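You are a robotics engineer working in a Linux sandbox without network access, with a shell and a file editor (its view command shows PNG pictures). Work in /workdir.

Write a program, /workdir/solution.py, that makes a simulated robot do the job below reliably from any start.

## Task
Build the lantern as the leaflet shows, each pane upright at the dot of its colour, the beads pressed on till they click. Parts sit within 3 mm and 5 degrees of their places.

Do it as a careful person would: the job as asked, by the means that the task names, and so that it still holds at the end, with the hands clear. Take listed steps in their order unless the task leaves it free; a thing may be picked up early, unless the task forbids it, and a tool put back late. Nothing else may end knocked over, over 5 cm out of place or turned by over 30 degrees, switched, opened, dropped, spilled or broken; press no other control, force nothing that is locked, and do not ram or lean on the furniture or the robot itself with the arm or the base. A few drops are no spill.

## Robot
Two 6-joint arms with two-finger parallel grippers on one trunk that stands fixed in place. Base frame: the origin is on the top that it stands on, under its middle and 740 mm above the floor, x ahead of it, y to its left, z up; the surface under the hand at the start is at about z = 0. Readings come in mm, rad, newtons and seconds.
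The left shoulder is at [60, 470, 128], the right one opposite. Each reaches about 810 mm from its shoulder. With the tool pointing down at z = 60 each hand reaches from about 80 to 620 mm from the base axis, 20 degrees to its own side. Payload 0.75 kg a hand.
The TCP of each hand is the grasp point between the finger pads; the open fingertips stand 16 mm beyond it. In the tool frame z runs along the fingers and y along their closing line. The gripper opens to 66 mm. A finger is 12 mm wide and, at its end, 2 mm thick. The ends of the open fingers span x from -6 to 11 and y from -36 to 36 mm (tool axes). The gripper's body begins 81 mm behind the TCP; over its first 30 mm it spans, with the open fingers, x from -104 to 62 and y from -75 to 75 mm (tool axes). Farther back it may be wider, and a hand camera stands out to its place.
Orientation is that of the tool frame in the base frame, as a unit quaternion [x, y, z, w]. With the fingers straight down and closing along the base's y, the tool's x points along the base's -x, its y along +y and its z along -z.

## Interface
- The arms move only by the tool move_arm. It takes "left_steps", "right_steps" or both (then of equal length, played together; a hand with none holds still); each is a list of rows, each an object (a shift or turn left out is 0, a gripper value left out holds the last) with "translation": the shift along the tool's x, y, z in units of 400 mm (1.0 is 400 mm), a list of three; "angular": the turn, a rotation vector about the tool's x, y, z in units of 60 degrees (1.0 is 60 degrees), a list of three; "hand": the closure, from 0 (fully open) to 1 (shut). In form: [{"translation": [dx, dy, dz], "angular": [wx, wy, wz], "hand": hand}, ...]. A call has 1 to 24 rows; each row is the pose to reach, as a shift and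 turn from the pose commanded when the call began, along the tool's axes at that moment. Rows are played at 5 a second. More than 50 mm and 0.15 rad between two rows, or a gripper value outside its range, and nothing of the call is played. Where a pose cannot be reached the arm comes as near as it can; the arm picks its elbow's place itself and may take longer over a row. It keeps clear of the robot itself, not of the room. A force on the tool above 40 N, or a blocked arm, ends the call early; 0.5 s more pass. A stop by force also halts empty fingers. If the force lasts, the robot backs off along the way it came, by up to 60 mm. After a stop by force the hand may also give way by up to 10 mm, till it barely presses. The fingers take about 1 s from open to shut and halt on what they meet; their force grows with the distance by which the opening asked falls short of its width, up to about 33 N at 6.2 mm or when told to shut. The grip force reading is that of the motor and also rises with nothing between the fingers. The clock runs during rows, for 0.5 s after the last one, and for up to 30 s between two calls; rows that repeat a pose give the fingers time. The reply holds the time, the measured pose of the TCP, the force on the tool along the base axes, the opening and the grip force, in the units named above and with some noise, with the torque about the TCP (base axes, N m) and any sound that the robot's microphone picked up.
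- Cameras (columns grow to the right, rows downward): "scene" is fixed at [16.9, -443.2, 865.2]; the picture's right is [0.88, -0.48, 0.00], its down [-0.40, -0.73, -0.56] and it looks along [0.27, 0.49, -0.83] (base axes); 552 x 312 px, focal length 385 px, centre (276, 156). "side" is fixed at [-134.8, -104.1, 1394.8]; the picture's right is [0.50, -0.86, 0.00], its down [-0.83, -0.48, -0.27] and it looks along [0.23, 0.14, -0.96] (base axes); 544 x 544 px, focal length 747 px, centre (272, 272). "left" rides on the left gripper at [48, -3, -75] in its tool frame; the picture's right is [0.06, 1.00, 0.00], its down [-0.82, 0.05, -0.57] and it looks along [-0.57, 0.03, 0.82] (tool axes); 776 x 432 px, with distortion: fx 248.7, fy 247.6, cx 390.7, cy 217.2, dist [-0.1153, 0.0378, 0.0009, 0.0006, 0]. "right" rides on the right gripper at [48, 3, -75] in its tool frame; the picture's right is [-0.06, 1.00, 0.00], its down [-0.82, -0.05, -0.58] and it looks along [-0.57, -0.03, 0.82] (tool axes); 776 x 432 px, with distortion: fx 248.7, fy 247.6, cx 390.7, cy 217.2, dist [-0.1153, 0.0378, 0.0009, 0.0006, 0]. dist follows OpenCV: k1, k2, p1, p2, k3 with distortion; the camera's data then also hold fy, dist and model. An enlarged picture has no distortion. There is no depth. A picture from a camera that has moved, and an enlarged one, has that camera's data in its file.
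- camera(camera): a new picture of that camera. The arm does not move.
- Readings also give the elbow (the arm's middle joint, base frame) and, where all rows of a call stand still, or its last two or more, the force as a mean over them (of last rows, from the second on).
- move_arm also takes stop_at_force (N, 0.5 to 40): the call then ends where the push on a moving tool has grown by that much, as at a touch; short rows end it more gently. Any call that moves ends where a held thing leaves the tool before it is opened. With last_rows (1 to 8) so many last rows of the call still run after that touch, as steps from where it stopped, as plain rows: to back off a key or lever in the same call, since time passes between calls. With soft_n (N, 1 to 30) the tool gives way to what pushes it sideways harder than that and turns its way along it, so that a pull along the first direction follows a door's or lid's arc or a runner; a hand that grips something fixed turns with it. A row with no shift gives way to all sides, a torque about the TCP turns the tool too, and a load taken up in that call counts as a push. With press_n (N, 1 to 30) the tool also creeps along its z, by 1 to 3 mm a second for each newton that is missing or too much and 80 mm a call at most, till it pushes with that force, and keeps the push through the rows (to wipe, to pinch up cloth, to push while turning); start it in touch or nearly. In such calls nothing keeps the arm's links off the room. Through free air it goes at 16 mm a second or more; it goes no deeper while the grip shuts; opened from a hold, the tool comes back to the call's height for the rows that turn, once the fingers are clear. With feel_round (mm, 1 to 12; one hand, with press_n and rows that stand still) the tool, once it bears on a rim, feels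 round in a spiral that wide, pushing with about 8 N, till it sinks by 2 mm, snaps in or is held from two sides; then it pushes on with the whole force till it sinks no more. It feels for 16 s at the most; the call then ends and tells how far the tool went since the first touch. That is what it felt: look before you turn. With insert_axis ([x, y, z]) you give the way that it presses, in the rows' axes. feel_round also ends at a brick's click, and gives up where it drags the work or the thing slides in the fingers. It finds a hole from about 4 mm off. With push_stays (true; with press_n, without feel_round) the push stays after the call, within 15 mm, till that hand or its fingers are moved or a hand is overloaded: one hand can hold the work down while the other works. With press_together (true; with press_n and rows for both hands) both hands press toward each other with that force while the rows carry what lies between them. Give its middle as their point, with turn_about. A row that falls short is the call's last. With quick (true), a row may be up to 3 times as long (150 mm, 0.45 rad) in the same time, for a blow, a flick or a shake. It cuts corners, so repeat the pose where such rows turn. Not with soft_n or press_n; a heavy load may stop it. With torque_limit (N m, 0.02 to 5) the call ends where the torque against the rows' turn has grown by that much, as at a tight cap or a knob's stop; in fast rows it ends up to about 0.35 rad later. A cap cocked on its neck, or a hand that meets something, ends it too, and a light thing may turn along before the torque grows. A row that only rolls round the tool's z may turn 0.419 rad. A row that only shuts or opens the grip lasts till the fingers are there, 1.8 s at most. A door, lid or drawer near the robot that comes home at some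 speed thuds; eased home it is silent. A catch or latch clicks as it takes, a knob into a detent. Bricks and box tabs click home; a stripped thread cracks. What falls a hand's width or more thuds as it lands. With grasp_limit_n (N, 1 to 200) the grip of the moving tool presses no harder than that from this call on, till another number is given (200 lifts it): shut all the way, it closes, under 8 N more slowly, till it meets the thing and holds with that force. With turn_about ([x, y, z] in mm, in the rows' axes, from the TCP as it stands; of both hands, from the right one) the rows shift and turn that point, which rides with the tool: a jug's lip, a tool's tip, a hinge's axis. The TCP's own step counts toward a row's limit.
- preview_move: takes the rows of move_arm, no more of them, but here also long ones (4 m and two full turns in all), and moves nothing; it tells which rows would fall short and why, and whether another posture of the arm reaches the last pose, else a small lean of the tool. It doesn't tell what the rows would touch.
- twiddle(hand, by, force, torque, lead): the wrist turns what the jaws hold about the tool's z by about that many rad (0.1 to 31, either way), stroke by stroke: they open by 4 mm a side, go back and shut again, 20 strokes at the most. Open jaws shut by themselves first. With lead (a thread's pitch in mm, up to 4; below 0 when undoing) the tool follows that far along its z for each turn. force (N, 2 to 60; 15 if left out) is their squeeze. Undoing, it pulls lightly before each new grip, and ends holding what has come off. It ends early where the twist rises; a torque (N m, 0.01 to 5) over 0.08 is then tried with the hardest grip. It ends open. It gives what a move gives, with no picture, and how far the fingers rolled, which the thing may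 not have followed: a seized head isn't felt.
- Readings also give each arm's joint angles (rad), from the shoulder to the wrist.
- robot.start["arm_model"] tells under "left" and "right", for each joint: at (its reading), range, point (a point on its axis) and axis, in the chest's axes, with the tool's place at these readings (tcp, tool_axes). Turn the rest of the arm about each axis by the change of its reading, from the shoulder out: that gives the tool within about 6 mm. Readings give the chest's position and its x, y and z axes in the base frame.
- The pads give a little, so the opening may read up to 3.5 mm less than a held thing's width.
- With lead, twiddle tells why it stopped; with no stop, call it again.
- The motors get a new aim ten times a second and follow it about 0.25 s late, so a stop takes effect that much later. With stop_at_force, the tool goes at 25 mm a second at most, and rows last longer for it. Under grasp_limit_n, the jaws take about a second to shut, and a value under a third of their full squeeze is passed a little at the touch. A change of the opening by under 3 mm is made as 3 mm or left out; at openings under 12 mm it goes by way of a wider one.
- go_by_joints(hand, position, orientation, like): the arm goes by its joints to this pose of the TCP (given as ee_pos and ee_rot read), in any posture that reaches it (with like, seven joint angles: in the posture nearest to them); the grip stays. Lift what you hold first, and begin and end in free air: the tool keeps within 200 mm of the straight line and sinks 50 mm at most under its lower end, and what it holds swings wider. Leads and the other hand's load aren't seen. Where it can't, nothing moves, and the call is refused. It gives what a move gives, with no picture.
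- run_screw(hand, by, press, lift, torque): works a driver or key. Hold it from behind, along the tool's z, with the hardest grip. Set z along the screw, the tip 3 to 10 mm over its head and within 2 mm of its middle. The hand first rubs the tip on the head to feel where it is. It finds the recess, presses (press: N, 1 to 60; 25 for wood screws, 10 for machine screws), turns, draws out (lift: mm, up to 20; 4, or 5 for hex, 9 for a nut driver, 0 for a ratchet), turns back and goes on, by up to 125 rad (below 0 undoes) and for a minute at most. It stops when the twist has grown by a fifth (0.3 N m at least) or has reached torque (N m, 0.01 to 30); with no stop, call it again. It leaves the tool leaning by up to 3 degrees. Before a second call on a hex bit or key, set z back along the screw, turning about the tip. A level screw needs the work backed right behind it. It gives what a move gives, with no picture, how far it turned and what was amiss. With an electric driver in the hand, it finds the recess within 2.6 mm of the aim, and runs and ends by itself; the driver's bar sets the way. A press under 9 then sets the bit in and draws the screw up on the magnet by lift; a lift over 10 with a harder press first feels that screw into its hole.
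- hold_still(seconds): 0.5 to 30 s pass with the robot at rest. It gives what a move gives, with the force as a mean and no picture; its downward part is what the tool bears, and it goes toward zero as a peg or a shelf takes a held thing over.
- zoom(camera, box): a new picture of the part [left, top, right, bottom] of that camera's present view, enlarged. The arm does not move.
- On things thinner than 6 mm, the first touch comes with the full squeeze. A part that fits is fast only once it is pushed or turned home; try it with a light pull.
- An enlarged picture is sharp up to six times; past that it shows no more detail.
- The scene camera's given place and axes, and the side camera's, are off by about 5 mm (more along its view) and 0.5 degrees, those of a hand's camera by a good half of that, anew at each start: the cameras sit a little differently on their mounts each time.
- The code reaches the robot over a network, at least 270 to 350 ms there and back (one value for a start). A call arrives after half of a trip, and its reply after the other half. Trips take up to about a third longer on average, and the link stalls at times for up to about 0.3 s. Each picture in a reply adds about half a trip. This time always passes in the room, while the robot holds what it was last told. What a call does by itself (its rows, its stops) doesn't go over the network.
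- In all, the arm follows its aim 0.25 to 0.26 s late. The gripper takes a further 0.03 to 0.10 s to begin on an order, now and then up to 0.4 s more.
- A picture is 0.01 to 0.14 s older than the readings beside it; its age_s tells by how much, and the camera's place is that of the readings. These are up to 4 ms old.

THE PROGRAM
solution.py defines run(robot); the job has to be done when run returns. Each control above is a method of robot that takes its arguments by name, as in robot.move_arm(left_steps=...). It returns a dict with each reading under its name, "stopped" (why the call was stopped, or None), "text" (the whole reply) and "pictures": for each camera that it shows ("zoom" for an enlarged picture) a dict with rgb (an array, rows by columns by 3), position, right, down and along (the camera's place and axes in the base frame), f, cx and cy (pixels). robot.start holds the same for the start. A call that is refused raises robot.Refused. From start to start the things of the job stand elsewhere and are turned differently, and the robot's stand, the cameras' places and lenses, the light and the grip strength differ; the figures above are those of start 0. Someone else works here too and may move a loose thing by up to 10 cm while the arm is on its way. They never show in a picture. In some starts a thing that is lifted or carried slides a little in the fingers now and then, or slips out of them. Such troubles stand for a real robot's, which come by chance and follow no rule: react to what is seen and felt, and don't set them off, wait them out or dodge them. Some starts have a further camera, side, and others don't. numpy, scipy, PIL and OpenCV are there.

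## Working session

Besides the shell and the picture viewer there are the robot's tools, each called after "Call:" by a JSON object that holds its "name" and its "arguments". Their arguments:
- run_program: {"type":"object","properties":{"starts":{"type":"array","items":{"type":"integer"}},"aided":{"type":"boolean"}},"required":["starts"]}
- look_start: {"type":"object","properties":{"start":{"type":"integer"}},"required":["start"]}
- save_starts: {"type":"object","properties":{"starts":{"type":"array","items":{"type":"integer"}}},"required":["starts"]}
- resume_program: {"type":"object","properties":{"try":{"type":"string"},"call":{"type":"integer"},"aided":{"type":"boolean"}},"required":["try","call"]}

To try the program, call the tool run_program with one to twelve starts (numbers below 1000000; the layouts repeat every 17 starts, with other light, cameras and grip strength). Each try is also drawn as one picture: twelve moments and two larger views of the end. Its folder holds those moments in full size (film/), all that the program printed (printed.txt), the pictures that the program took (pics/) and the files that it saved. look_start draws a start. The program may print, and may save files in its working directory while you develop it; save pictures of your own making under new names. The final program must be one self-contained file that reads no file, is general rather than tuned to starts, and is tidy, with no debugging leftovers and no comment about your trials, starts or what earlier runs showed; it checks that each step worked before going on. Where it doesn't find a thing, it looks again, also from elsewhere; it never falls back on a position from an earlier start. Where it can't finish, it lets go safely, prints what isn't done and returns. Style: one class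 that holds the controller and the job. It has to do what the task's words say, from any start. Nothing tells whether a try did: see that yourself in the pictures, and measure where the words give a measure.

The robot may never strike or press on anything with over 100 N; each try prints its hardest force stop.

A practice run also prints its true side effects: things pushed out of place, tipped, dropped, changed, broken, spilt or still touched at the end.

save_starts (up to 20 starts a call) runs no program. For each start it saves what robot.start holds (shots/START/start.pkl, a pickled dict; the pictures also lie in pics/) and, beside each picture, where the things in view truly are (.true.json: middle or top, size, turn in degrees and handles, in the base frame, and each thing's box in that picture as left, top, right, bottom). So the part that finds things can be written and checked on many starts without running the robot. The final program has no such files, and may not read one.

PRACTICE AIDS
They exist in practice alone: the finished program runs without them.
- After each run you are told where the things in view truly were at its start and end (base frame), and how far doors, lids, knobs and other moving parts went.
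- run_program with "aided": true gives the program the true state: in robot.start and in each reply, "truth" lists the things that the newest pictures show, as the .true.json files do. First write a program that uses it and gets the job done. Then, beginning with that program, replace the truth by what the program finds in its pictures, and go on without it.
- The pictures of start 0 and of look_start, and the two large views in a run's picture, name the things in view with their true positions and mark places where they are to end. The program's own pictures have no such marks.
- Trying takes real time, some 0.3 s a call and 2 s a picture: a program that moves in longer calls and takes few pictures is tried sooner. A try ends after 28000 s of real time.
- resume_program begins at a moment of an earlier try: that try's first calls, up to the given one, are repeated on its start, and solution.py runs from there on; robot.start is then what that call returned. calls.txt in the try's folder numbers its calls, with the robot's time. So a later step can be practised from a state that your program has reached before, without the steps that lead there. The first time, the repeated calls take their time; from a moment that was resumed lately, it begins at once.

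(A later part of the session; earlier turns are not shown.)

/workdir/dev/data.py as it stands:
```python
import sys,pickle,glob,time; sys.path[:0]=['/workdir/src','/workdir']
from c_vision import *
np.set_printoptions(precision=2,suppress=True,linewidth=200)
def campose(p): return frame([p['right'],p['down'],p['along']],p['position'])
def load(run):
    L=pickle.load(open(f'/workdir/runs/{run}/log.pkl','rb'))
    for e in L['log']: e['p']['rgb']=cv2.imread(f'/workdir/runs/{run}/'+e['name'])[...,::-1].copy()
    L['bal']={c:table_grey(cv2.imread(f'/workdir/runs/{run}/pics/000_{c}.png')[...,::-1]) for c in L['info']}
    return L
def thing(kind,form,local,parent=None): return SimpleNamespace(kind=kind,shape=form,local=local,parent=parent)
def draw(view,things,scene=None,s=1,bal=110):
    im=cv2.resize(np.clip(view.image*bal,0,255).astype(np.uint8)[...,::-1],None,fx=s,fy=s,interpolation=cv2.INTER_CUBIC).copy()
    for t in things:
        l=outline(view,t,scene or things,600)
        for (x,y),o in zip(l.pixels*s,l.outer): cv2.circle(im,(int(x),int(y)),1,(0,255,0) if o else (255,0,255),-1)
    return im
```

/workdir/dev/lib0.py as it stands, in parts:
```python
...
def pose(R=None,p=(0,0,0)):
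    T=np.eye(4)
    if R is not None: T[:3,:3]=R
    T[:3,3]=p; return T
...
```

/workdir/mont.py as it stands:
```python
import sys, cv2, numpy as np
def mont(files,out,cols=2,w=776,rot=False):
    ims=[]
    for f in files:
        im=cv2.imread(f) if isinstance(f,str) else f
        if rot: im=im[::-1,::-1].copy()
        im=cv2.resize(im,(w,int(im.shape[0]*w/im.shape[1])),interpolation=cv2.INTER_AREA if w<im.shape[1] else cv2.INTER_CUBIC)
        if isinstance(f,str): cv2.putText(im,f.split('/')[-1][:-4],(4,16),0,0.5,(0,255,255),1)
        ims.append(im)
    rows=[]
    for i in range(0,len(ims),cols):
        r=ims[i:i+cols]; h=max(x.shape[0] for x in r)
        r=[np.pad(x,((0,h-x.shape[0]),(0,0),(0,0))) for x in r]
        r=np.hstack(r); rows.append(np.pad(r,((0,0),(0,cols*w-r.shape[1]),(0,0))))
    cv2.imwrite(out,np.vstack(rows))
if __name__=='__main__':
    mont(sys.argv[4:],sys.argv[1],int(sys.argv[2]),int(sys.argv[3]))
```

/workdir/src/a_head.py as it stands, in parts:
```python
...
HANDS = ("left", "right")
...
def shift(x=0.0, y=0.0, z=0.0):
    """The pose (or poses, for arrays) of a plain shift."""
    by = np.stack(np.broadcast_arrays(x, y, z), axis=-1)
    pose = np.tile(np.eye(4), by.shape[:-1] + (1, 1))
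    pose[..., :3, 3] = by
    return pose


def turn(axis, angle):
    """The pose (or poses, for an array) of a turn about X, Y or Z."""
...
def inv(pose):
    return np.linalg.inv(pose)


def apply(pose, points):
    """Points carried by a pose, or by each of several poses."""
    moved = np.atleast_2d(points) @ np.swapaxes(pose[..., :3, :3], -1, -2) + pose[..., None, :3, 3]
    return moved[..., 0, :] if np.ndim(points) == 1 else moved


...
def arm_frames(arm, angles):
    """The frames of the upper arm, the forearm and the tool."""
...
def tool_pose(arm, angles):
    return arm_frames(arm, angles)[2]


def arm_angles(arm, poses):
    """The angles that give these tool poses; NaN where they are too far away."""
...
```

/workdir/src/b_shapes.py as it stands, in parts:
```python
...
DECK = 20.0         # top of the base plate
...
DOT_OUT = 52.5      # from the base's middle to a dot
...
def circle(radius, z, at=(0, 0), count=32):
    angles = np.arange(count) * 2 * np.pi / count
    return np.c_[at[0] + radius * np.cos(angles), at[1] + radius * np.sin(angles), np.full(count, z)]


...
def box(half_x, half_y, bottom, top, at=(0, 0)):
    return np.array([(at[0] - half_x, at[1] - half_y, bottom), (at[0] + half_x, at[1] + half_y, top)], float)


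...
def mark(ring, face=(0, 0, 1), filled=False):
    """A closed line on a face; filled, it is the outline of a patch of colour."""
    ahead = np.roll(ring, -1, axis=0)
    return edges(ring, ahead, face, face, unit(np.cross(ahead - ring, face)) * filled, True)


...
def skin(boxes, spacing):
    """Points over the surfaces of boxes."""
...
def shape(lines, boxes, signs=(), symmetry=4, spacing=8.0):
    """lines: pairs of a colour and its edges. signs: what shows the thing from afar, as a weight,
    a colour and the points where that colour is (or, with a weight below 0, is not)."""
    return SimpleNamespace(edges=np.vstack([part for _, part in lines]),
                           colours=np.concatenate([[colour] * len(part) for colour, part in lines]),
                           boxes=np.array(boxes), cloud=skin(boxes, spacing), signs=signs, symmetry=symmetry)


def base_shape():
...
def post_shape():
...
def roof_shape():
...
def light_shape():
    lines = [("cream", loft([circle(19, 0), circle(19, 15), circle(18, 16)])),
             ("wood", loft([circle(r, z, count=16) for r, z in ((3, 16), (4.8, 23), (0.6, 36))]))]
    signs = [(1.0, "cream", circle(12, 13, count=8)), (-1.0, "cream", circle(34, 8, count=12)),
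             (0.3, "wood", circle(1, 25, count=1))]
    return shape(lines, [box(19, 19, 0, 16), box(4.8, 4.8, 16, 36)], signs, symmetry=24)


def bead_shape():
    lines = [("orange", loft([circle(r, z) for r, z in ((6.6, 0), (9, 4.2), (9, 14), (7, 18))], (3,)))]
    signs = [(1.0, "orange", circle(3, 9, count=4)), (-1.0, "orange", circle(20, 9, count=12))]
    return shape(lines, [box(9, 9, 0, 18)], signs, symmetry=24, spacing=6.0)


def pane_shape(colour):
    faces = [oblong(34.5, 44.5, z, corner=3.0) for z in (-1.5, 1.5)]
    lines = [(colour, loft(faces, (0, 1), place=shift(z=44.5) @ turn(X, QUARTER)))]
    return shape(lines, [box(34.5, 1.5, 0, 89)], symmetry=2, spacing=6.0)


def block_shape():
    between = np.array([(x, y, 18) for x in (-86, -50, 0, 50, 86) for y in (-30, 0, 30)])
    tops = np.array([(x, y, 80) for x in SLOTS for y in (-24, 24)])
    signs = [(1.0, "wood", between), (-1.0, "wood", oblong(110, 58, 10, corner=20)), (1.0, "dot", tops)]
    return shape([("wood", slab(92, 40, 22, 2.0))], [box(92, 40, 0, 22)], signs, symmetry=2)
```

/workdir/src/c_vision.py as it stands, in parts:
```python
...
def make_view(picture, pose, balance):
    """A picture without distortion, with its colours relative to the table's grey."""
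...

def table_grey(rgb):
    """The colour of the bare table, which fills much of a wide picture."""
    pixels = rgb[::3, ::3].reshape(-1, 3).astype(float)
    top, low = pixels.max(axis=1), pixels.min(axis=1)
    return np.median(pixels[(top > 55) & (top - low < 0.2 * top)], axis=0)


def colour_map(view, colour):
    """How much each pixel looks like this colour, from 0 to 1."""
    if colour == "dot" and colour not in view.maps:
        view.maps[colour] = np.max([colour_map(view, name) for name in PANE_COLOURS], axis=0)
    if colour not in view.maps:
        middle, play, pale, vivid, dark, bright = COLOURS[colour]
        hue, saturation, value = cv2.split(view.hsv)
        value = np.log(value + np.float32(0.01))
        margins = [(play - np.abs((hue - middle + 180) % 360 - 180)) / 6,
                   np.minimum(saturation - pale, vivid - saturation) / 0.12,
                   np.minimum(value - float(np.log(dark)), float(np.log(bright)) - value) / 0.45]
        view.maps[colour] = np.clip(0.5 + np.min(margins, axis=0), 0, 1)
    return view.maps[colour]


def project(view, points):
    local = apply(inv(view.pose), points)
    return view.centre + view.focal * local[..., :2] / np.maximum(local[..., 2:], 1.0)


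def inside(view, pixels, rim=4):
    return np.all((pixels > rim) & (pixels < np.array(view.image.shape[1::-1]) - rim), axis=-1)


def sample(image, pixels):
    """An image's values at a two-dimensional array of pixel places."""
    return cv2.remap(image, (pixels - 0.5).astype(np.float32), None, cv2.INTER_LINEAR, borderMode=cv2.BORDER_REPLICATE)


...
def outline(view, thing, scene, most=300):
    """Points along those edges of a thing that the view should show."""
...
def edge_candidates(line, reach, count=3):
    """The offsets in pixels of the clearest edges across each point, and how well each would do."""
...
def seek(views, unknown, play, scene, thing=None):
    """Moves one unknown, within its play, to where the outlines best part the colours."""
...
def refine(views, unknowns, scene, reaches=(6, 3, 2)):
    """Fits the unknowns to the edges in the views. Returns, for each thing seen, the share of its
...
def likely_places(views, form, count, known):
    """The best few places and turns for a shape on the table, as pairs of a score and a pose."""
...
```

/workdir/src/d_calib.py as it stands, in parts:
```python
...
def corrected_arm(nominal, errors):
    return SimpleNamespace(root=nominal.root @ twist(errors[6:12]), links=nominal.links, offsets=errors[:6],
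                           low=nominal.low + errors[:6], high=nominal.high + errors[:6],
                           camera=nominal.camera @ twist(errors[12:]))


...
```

```bash
cd /workdir && cat >> src/b_shapes.py <<'E'


def leaflet_shape():
    """A sheet that leans back on its stand, with its frame at the middle of its lower edge."""
    lean = np.array([0, 140, 262]) / 297
    sheet = lambda across, up: np.array([(x, 0, 0) + s * lean for x in across for s in up])
    rim = sheet((210, -210), (0, 297))[[0, 1, 3, 2]]
    signs = [(1.0, "white", sheet((-195, -100, 0, 100, 195), (12, 150, 285))),
             (-1.0, "white", np.vstack([sheet((-235, 235), (12, 150, 285)), sheet((-150, 0, 150), (-25, 322))]))]
    steps = [box(210, 97 - 14 * i, 0, 53 * (i + 1), (0, 97 + 14 * i)) for i in range(5)]
    form = shape([("white", mark(rim, np.cross((1, 0, 0), lean), filled=True))], steps, signs, symmetry=1, spacing=500)
    form.cloud = np.vstack([sheet(np.linspace(-210, 210, 22), np.linspace(0, 297, 16)), skin(steps[-1:], 40)])
    return form
E
cat >> dev/data.py <<'E'
from d_calib import *
def calviews(run,L=None):
    L=L or load(run); nom,err,bp=pickle.load(open(f'/workdir/runs/{run}/cal.pkl','rb')); V=[]
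    for e in L['log']:
        h=e['cam']; T=campose(e['p'])
        if h in HANDS:
            a=corrected_arm(nom[h],err[h]); T=tool_pose(a,arm_angles(nom[h],T@inv(nom[h].camera))+a.offsets)@a.camera
        v=make_view(e['p'],T,L['bal'][h]); v.e=e; V.append(v)
        v.frames={k:arm_frames(corrected_arm(nom[k],err[k]),arm_angles(nom[k],e['read'][k])+err[k][:6]) for k in HANDS}
    return L,V,bp
def truths(L):
    out={}
    for e in L['log']:
        for t in e['truth'] or []:
            if t['centre'] not in [x['centre'] for x in out.get(t['name'],[])]: out.setdefault(t['name'],[]).append(t)
    return out
E
cat > /tmp/t6.py <<'E'
import sys; sys.path.insert(0,'/workdir/dev')
from data import *
from mont import mont
F={'lantern base':(base_shape(),1),'grooved post':(post_shape(),4),'lantern roof':(roof_shape(),1),'battery tea light':(light_shape(),1),'cap bead':(bead_shape(),4),'slotted block':(block_shape(),1),'leaflet':(leaflet_shape(),1)}
ims=[]
for s in range(12):
    L,V,bp=calviews(f'009_start{s}'); T=truths(L); S=[v for v in V if v.e['tag']=='survey' or v.e['name'][:4]=='p003']; known={}; t0=time.time(); line=f'{s}'; things=[]
    for n,(form,k) in F.items():
        pl=likely_places(S,form,k+1,known); C=np.array([t['centre'][:2] for t in T.get(n,[dict(centre=[0,0])])])
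        off=np.array([0,97.,0]) if n=='leaflet' else np.zeros(3)
        line+=' | '+n.split()[-1]+' '+' '.join(f'{sc:.2f}'+('' if np.linalg.norm(C-apply(P,off)[:2],axis=1).min()<(30 if n=='leaflet' else 14) else '!') for sc,P in pl)
        things+=[thing(n,form,P) for sc,P in pl[:k]]
    print(line,round(time.time()-t0,1))
    if s in(1,5,10): ims+=[draw(v,things) for v in (S[0],S[2])]
mont(ims,'m1.png',2,776)
E
python3 /tmp/t6.py
```

```text
0 | base 0.22! 0.21 | post 0.75 0.72 0.69 0.69 0.66! | roof 0.55 0.34! | light 0.60! 0.56! | bead 0.56 0.53 0.53 0.48 0.48! | block 0.45 0.27! | leaflet 0.44 0.37! 1.1
1 | base 0.47 0.25! | post 0.83 0.82 0.81 0.81 0.67! | roof 0.86 0.37! | light 0.56! 0.56! | bead 0.73 0.57 0.55 0.54! 0.45 | block 0.46 0.30! | leaflet 0.38 0.32! 1.0
2 | base 0.31 0.16! | post 0.73 0.72 0.67 0.63 0.54 | roof 0.77 0.37! | light 0.57! 0.53! | bead 0.81 0.78 0.74 0.73 0.50! | block 0.42 0.23! | leaflet 0.40 0.34! 0.9
3 | base 0.25 0.19! | post 0.78 0.77 0.75 0.75 0.67 | roof 0.80 0.34! | light 0.67 0.53! | bead 0.83 0.79 0.73 0.68 0.58! | block 0.41 0.23! | leaflet 0.45! 0.32! 0.9
4 | base 0.31 0.26! | post 0.82 0.79 0.78 0.78 0.67! | roof 0.81 0.34! | light 0.60 0.59! | bead 0.82 0.81 0.77 0.52! 0.51 | block 0.48 0.24! | leaflet 0.50! 0.41 0.9
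5 | base 0.35 0.18! | post 0.79 0.76 0.76 0.73 0.63! | roof 0.62 0.32! | light 0.53! 0.50! | bead 0.89 0.82 0.74 0.69 0.60! | block 0.47 0.22! | leaflet 0.43! 0.34! 1.0
6 | base 0.49 0.19! | post 0.76 0.71 0.67 0.67 0.64 | roof 0.62 0.32! | light 0.51! 0.47! | bead 0.80 0.68 0.67 0.57 0.54! | block 0.51 0.27! | leaflet 0.54 0.37 1.1
7 | base 0.45 0.22! | post 0.80 0.79 0.79 0.66 0.62! | roof 0.81 0.34! | light 0.53! 0.52! | bead 0.79 0.79 0.75 0.59! 0.56 | block 0.47 0.28! | leaflet 0.45 0.38! 0.9
8 | base 0.43 0.25! | post 0.78 0.62 0.62! 0.60 0.55 | roof 0.70 0.34! | light 0.58 0.56! | bead 0.71 0.66! 0.62 0.61 0.59! | block 0.48 0.28! | leaflet 0.44 0.35! 1.0
9 | base 0.27 0.26! | post 0.76 0.76 0.74 0.68 0.67 | roof 0.88 0.35! | light 0.63! 0.59! | bead 0.74 0.65! 0.54! 0.53 0.52 | block 0.42 0.25! | leaflet 0.53 0.38! 1.0
10 | base 0.31 0.25! | post 0.78 0.76 0.72 0.71 0.70 | roof 0.92 0.36! | light 0.70 0.48! | bead 0.93 0.92 0.75 0.70 0.31! | block 0.52 0.30! | leaflet 0.23! 0.16! 0.9
11 | base 0.34 0.18! | post 0.77 0.77 0.77 0.65 0.59! | roof 0.76 0.35! | light 0.56 0.54! | bead 0.89 0.80 0.71 0.57! 0.54 | block 0.47 0.27! | leaflet 0.43 0.35! 1.0
```

View /workdir/m1.png

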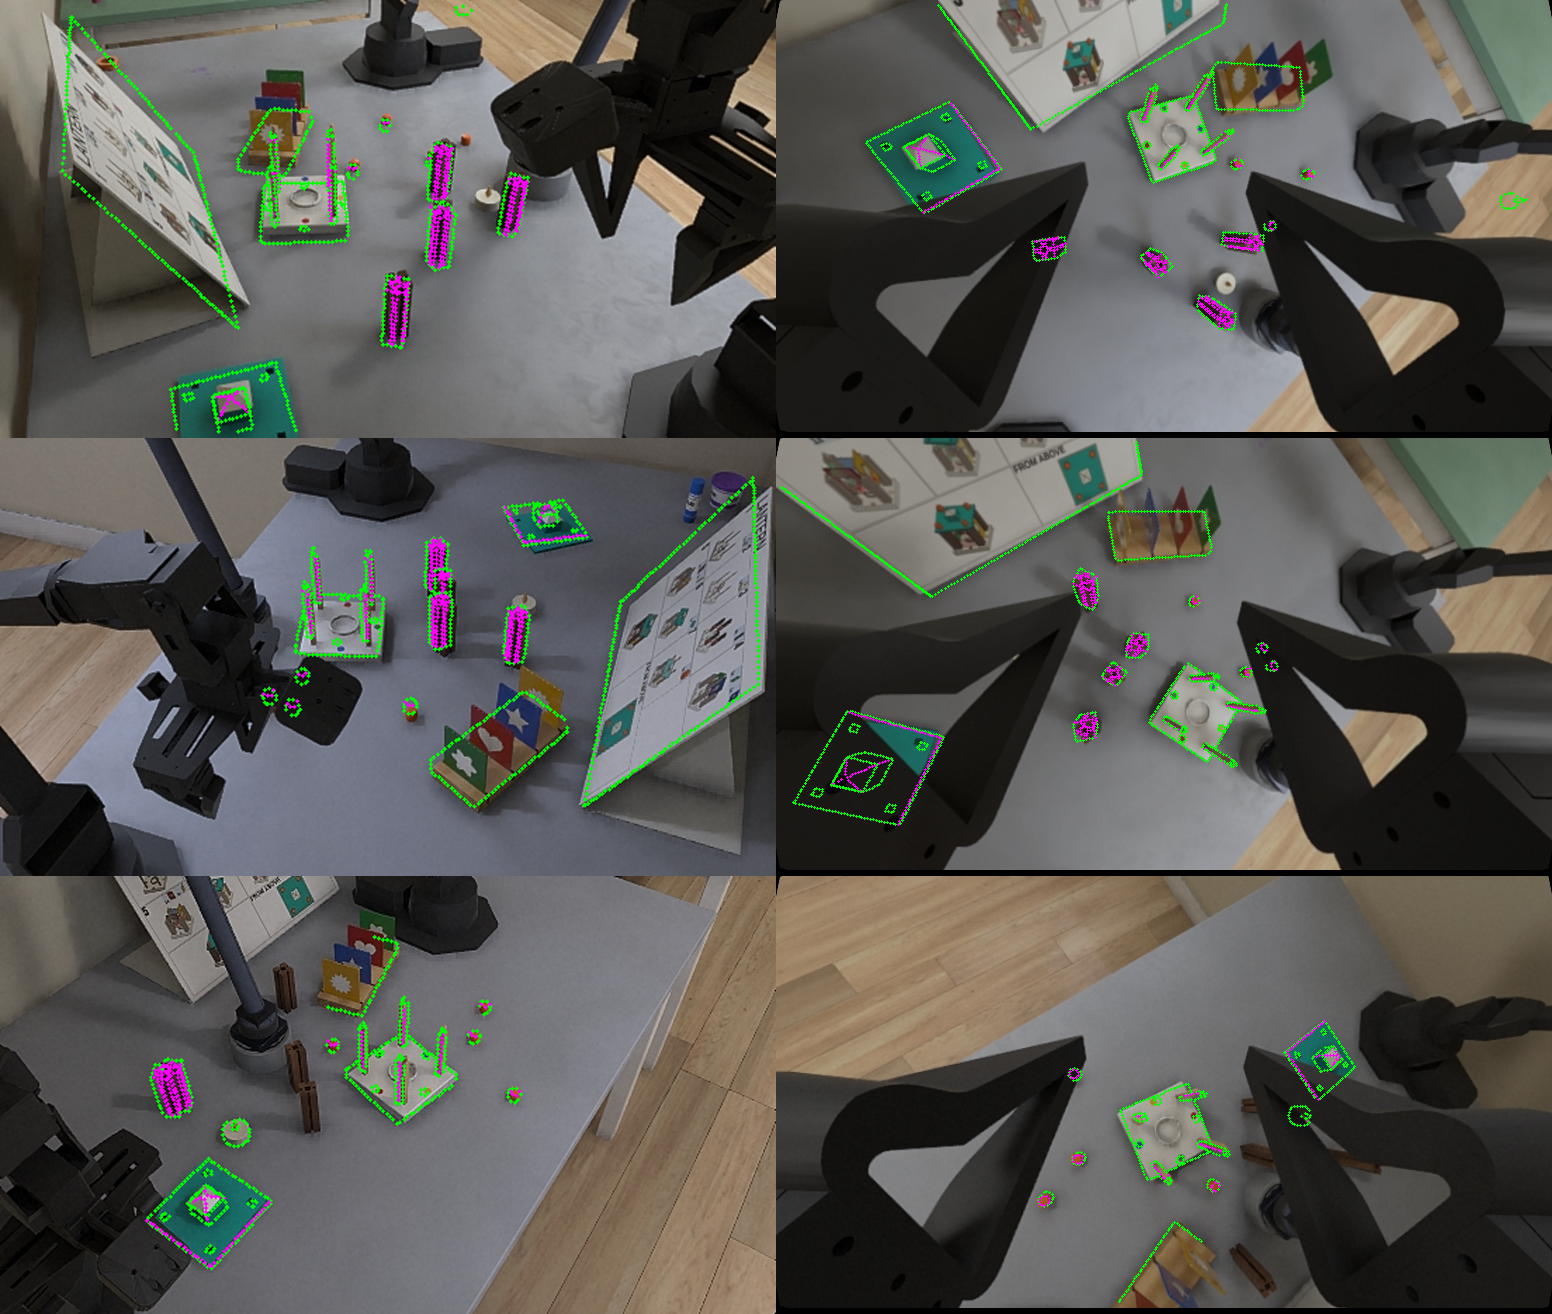

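```bash
cd /workdir && python3 - <<'E'
s=open('src/c_vision.py').read()
a=s.index('def table_grey'); b=s.index('def colour_map')
s=s[:a]+'''def table_grey(view):
    """The colour of the bare table, which is most of what lies between the arms."""
    pixels = project(view, np.array(list(itertools.product(range(0, 450, 10), range(-450, 450, 10), [0]))))
    colours = sample(view.image, pixels[None, inside(view, pixels)])[0]
    top, low = colours.max(axis=1), colours.min(axis=1)
    return np.median(colours[(top > 60) & (top - low < 0.25 * top)], axis=0)


'''+s[b:]
open('src/c_vision.py','w').write(s)
s=open('dev/data.py').read()
s=s.replace("""L['bal']={c:table_grey(cv2.imread(f'/workdir/runs/{run}/pics/000_{c}.png')[...,::-1]) for c in L['info']}""","""L['bal']={c:table_grey(make_view(p,campose(p),1)) for c,i in L['info'].items() for p in [dict(i,rgb=cv2.imread(f'/workdir/runs/{run}/pics/000_{c}.png')[...,::-1])]}""")
open('dev/data.py','w').write(s)
E
cat > /tmp/t7.py <<'E'
import sys; sys.path.insert(0,'/workdir/dev')
from data import *
F={'lantern base':base_shape(),'grooved post':post_shape(),'lantern roof':roof_shape(),'battery tea light':light_shape(),'cap bead':bead_shape(),'slotted block':block_shape()}
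stats={}; dots=set(); shares={}
for s in range(12):
    L,V,bp=calviews(f'009_start{s}'); T=truths(L); sc=[]
    b0=T['lantern base'][0]; W=bp@inv(shift(*b0['centre'][:2])@turn(Z,b0['yaw']*DEG)); W=shift(*(bp[:2,3]-b0['centre'][:2]))
    for n,f in F.items():
        for t in T[n]: sc.append(thing(n,f,W@shift(*t['centre'][:2])@turn(Z,t['yaw']*DEG)))
    blk=T['slotted block'][0]; ax=turn(Z,blk['yaw']*DEG)[:2,0]
    P=sorted(T['lantern pane'],key=lambda t:-np.dot(t['centre'][:2],ax))
    for t,c in zip(P,('green','red','blue','yellow')): sc.append(thing(c,pane_shape(c),W@shift(*t['centre'][:2],6)@turn(Z,t['yaw']*DEG)))
    if s<3: print([((np.array(t['centre'][:2])-blk['centre'][:2])@turn(Z,blk['yaw']*DEG)[:2,:2]).round() for t in P])
    H=[v for v in V if v.e['cam'] in HANDS]
    for t in sc:
        play=np.array([4,4,0,0,0,.03]) if t.kind in F else np.array([4,4,0,.03,.03,.03])
        seek(H,t,play,sc); refine(H,[(t,play)],sc)
    for v in V:
        if v.e['cam']=='scene':
            seek([v],v,np.array([5,5,5,.01,.01,.01]),sc,sc[0]); refine([v],[(v,np.array([5,5,5,.01,.01,.01]))]+[(t,np.zeros(6)) for t in sc],sc)
        for t in sc:
            l=outline(v,t,sc)
            if l.outer.sum()<10 or v.focal/np.linalg.norm(t.local[:3,3]-v.pose[:3,3])<.9: continue
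            off,me=edge_candidates(l,2); ok=l.outer&(me[:,0]>.2)
            px=l.pixels+(off[:,:1]-3)*l.normals; hsv=sample(v.hsv,px[None])[0] if 0 else v.hsv[px[:,1].astype(int).clip(0,v.hsv.shape[0]-1),px[:,0].astype(int).clip(0,v.hsv.shape[1]-1)]
            for c in np.unique(l.colours):
                m=ok&(l.colours==c)
                if c=='dot':
                    for k in range(4):
                        p=project(v,apply(t.local,circle(DOT_OUT,DECK,count=4)[k]))
                        if inside(v,p) and v.hsv[int(p[1]),int(p[0]),2]>.35: stats.setdefault(f'dot{k}',[]).append(v.hsv[int(p[1]),int(p[0])][None])
                else: stats.setdefault(c+' '+t.kind.split()[-1],[]).append(hsv[m&~((hsv[:,2]<.35)&(hsv[:,1]<.25))])
        px=project(v,np.array(list(itertools.product(range(60,450,20),range(-400,400,20),[0])))); px=px[inside(v,px)].astype(int); h=v.hsv[px[:,1],px[:,0]]
        stats.setdefault('table '+('scene' if v.e['cam']=='scene' else 'hand'),[]).append(h[(h[:,1]<.2)&(h[:,2]>.3)])
        if v.e['tag']=='survey': stats.setdefault('finger',[]).append(v.hsv[370:400:5,20:120:5].reshape(-1,3))
for k,v in sorted(stats.items()):
    v=np.vstack(v); h=v[:,0]; h=np.where(h>300,h-360,h); q=[3,15,50,85,97]
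    print(f'{k:14s}',len(v),'H',np.percentile(h,q).round(),'S',np.percentile(v[:,1],q),'V',np.percentile(v[:,2],q))
E
python3 /tmp/t7.py
```

```text
[array([76., -0.]), array([27.,  0.]), array([-26.,   1.]), array([-73.,   1.])]
[array([77.,  0.]), array([27., -0.]), array([-26.,  -0.]), array([-74.,  -1.])]
[array([76., -0.]), array([27., -0.]), array([-26.,   0.]), array([-73.,   0.])]
blue blue      2631 H [ 32. 221. 224. 230. 246.] S [0.14 0.33 0.53 0.63 0.72] V [0.48 0.55 0.67 0.8  0.88]
brown post     23808 H [18. 21. 23. 25. 28.] S [0.2  0.31 0.45 0.52 0.56] V [0.18 0.29 0.43 0.61 0.74]
cream light    4378 H [39. 42. 45. 47. 49.] S [0.11 0.14 0.17 0.21 0.25] V [0.44 0.6  1.03 1.32 1.53]
dot0           182 H [33. 44. 46. 47. 47.] S [0.46 0.72 0.9  0.94 0.96] V [0.87 1.11 1.29 1.5  1.63]
dot1           184 H [ 31. 217. 218. 219. 222.] S [0.31 0.52 0.73 0.76 0.77] V [0.76 0.93 1.08 1.26 1.37]
dot2           186 H [ 34. 122. 124. 126. 127.] S [0.36 0.49 0.61 0.64 0.65] V [0.66 0.75 0.86 1.01 1.18]
dot3           181 H [-2. -2. -1.  0. 31.] S [0.49 0.65 0.77 0.8  0.81] V [0.76 0.96 1.13 1.28 1.42]
finger         5760 H [22. 30. 37. 48. 63.] S [0.04 0.12 0.17 0.23 0.29] V [0.09 0.18 0.22 0.26 0.87]
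green green    517 H [ 49.  97. 118. 124. 142.] S [0.08 0.26 0.52 0.6  0.65] V [0.45 0.48 0.63 0.73 0.91]
orange bead    10390 H [15. 17. 20. 23. 24.] S [0.45 0.62 0.77 0.84 0.88] V [0.5  0.65 1.11 1.52 1.69]
red red        1504 H [-6. -0.  2.  9. 20.] S [0.18 0.47 0.66 0.77 0.81] V [0.58 0.62 0.71 0.86 0.92]
table hand     78173 H [-20.  31. 189. 230. 267.] S [0.   0.01 0.02 0.07 0.14] V [0.37 0.71 0.95 1.2  1.41]
table scene    26019 H [-22.  28.  80. 226. 267.] S [0.   0.01 0.02 0.06 0.13] V [0.47 0.78 1.   1.13 1.34]
teal roof      4357 H [ 48. 170. 173. 174. 176.] S [0.09 0.57 0.71 0.78 0.91] V [0.3  0.45 0.79 0.96 1.23]
white base     10351 H [33. 38. 42. 49. 84.] S [0.02 0.05 0.09 0.14 0.23] V [0.5  0.73 1.12 1.43 1.65]
white roof     531 H [ 40.  43.  48.  61. 146.] S [0.05 0.06 0.1  0.16 0.21] V [0.74 0.87 1.11 1.34 1.45]
wood base      16711 H [31. 32. 33. 34. 35.] S [0.35 0.41 0.46 0.51 0.54] V [0.58 0.69 0.89 1.14 1.35]
wood block     6583 H [30. 31. 33. 34. 36.] S [0.35 0.41 0.45 0.5  0.57] V [0.4  0.51 0.8  1.13 1.29]
wood light     1588 H [32. 33. 35. 36. 38.] S [0.31 0.44 0.55 0.59 0.62] V [0.7  0.81 0.97 1.13 1.25]
yellow yellow  4180 H [31. 36. 39. 42. 43.] S [0.35 0.63 0.75 0.85 0.93] V [0.71 0.8  0.92 1.06 1.22]
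```

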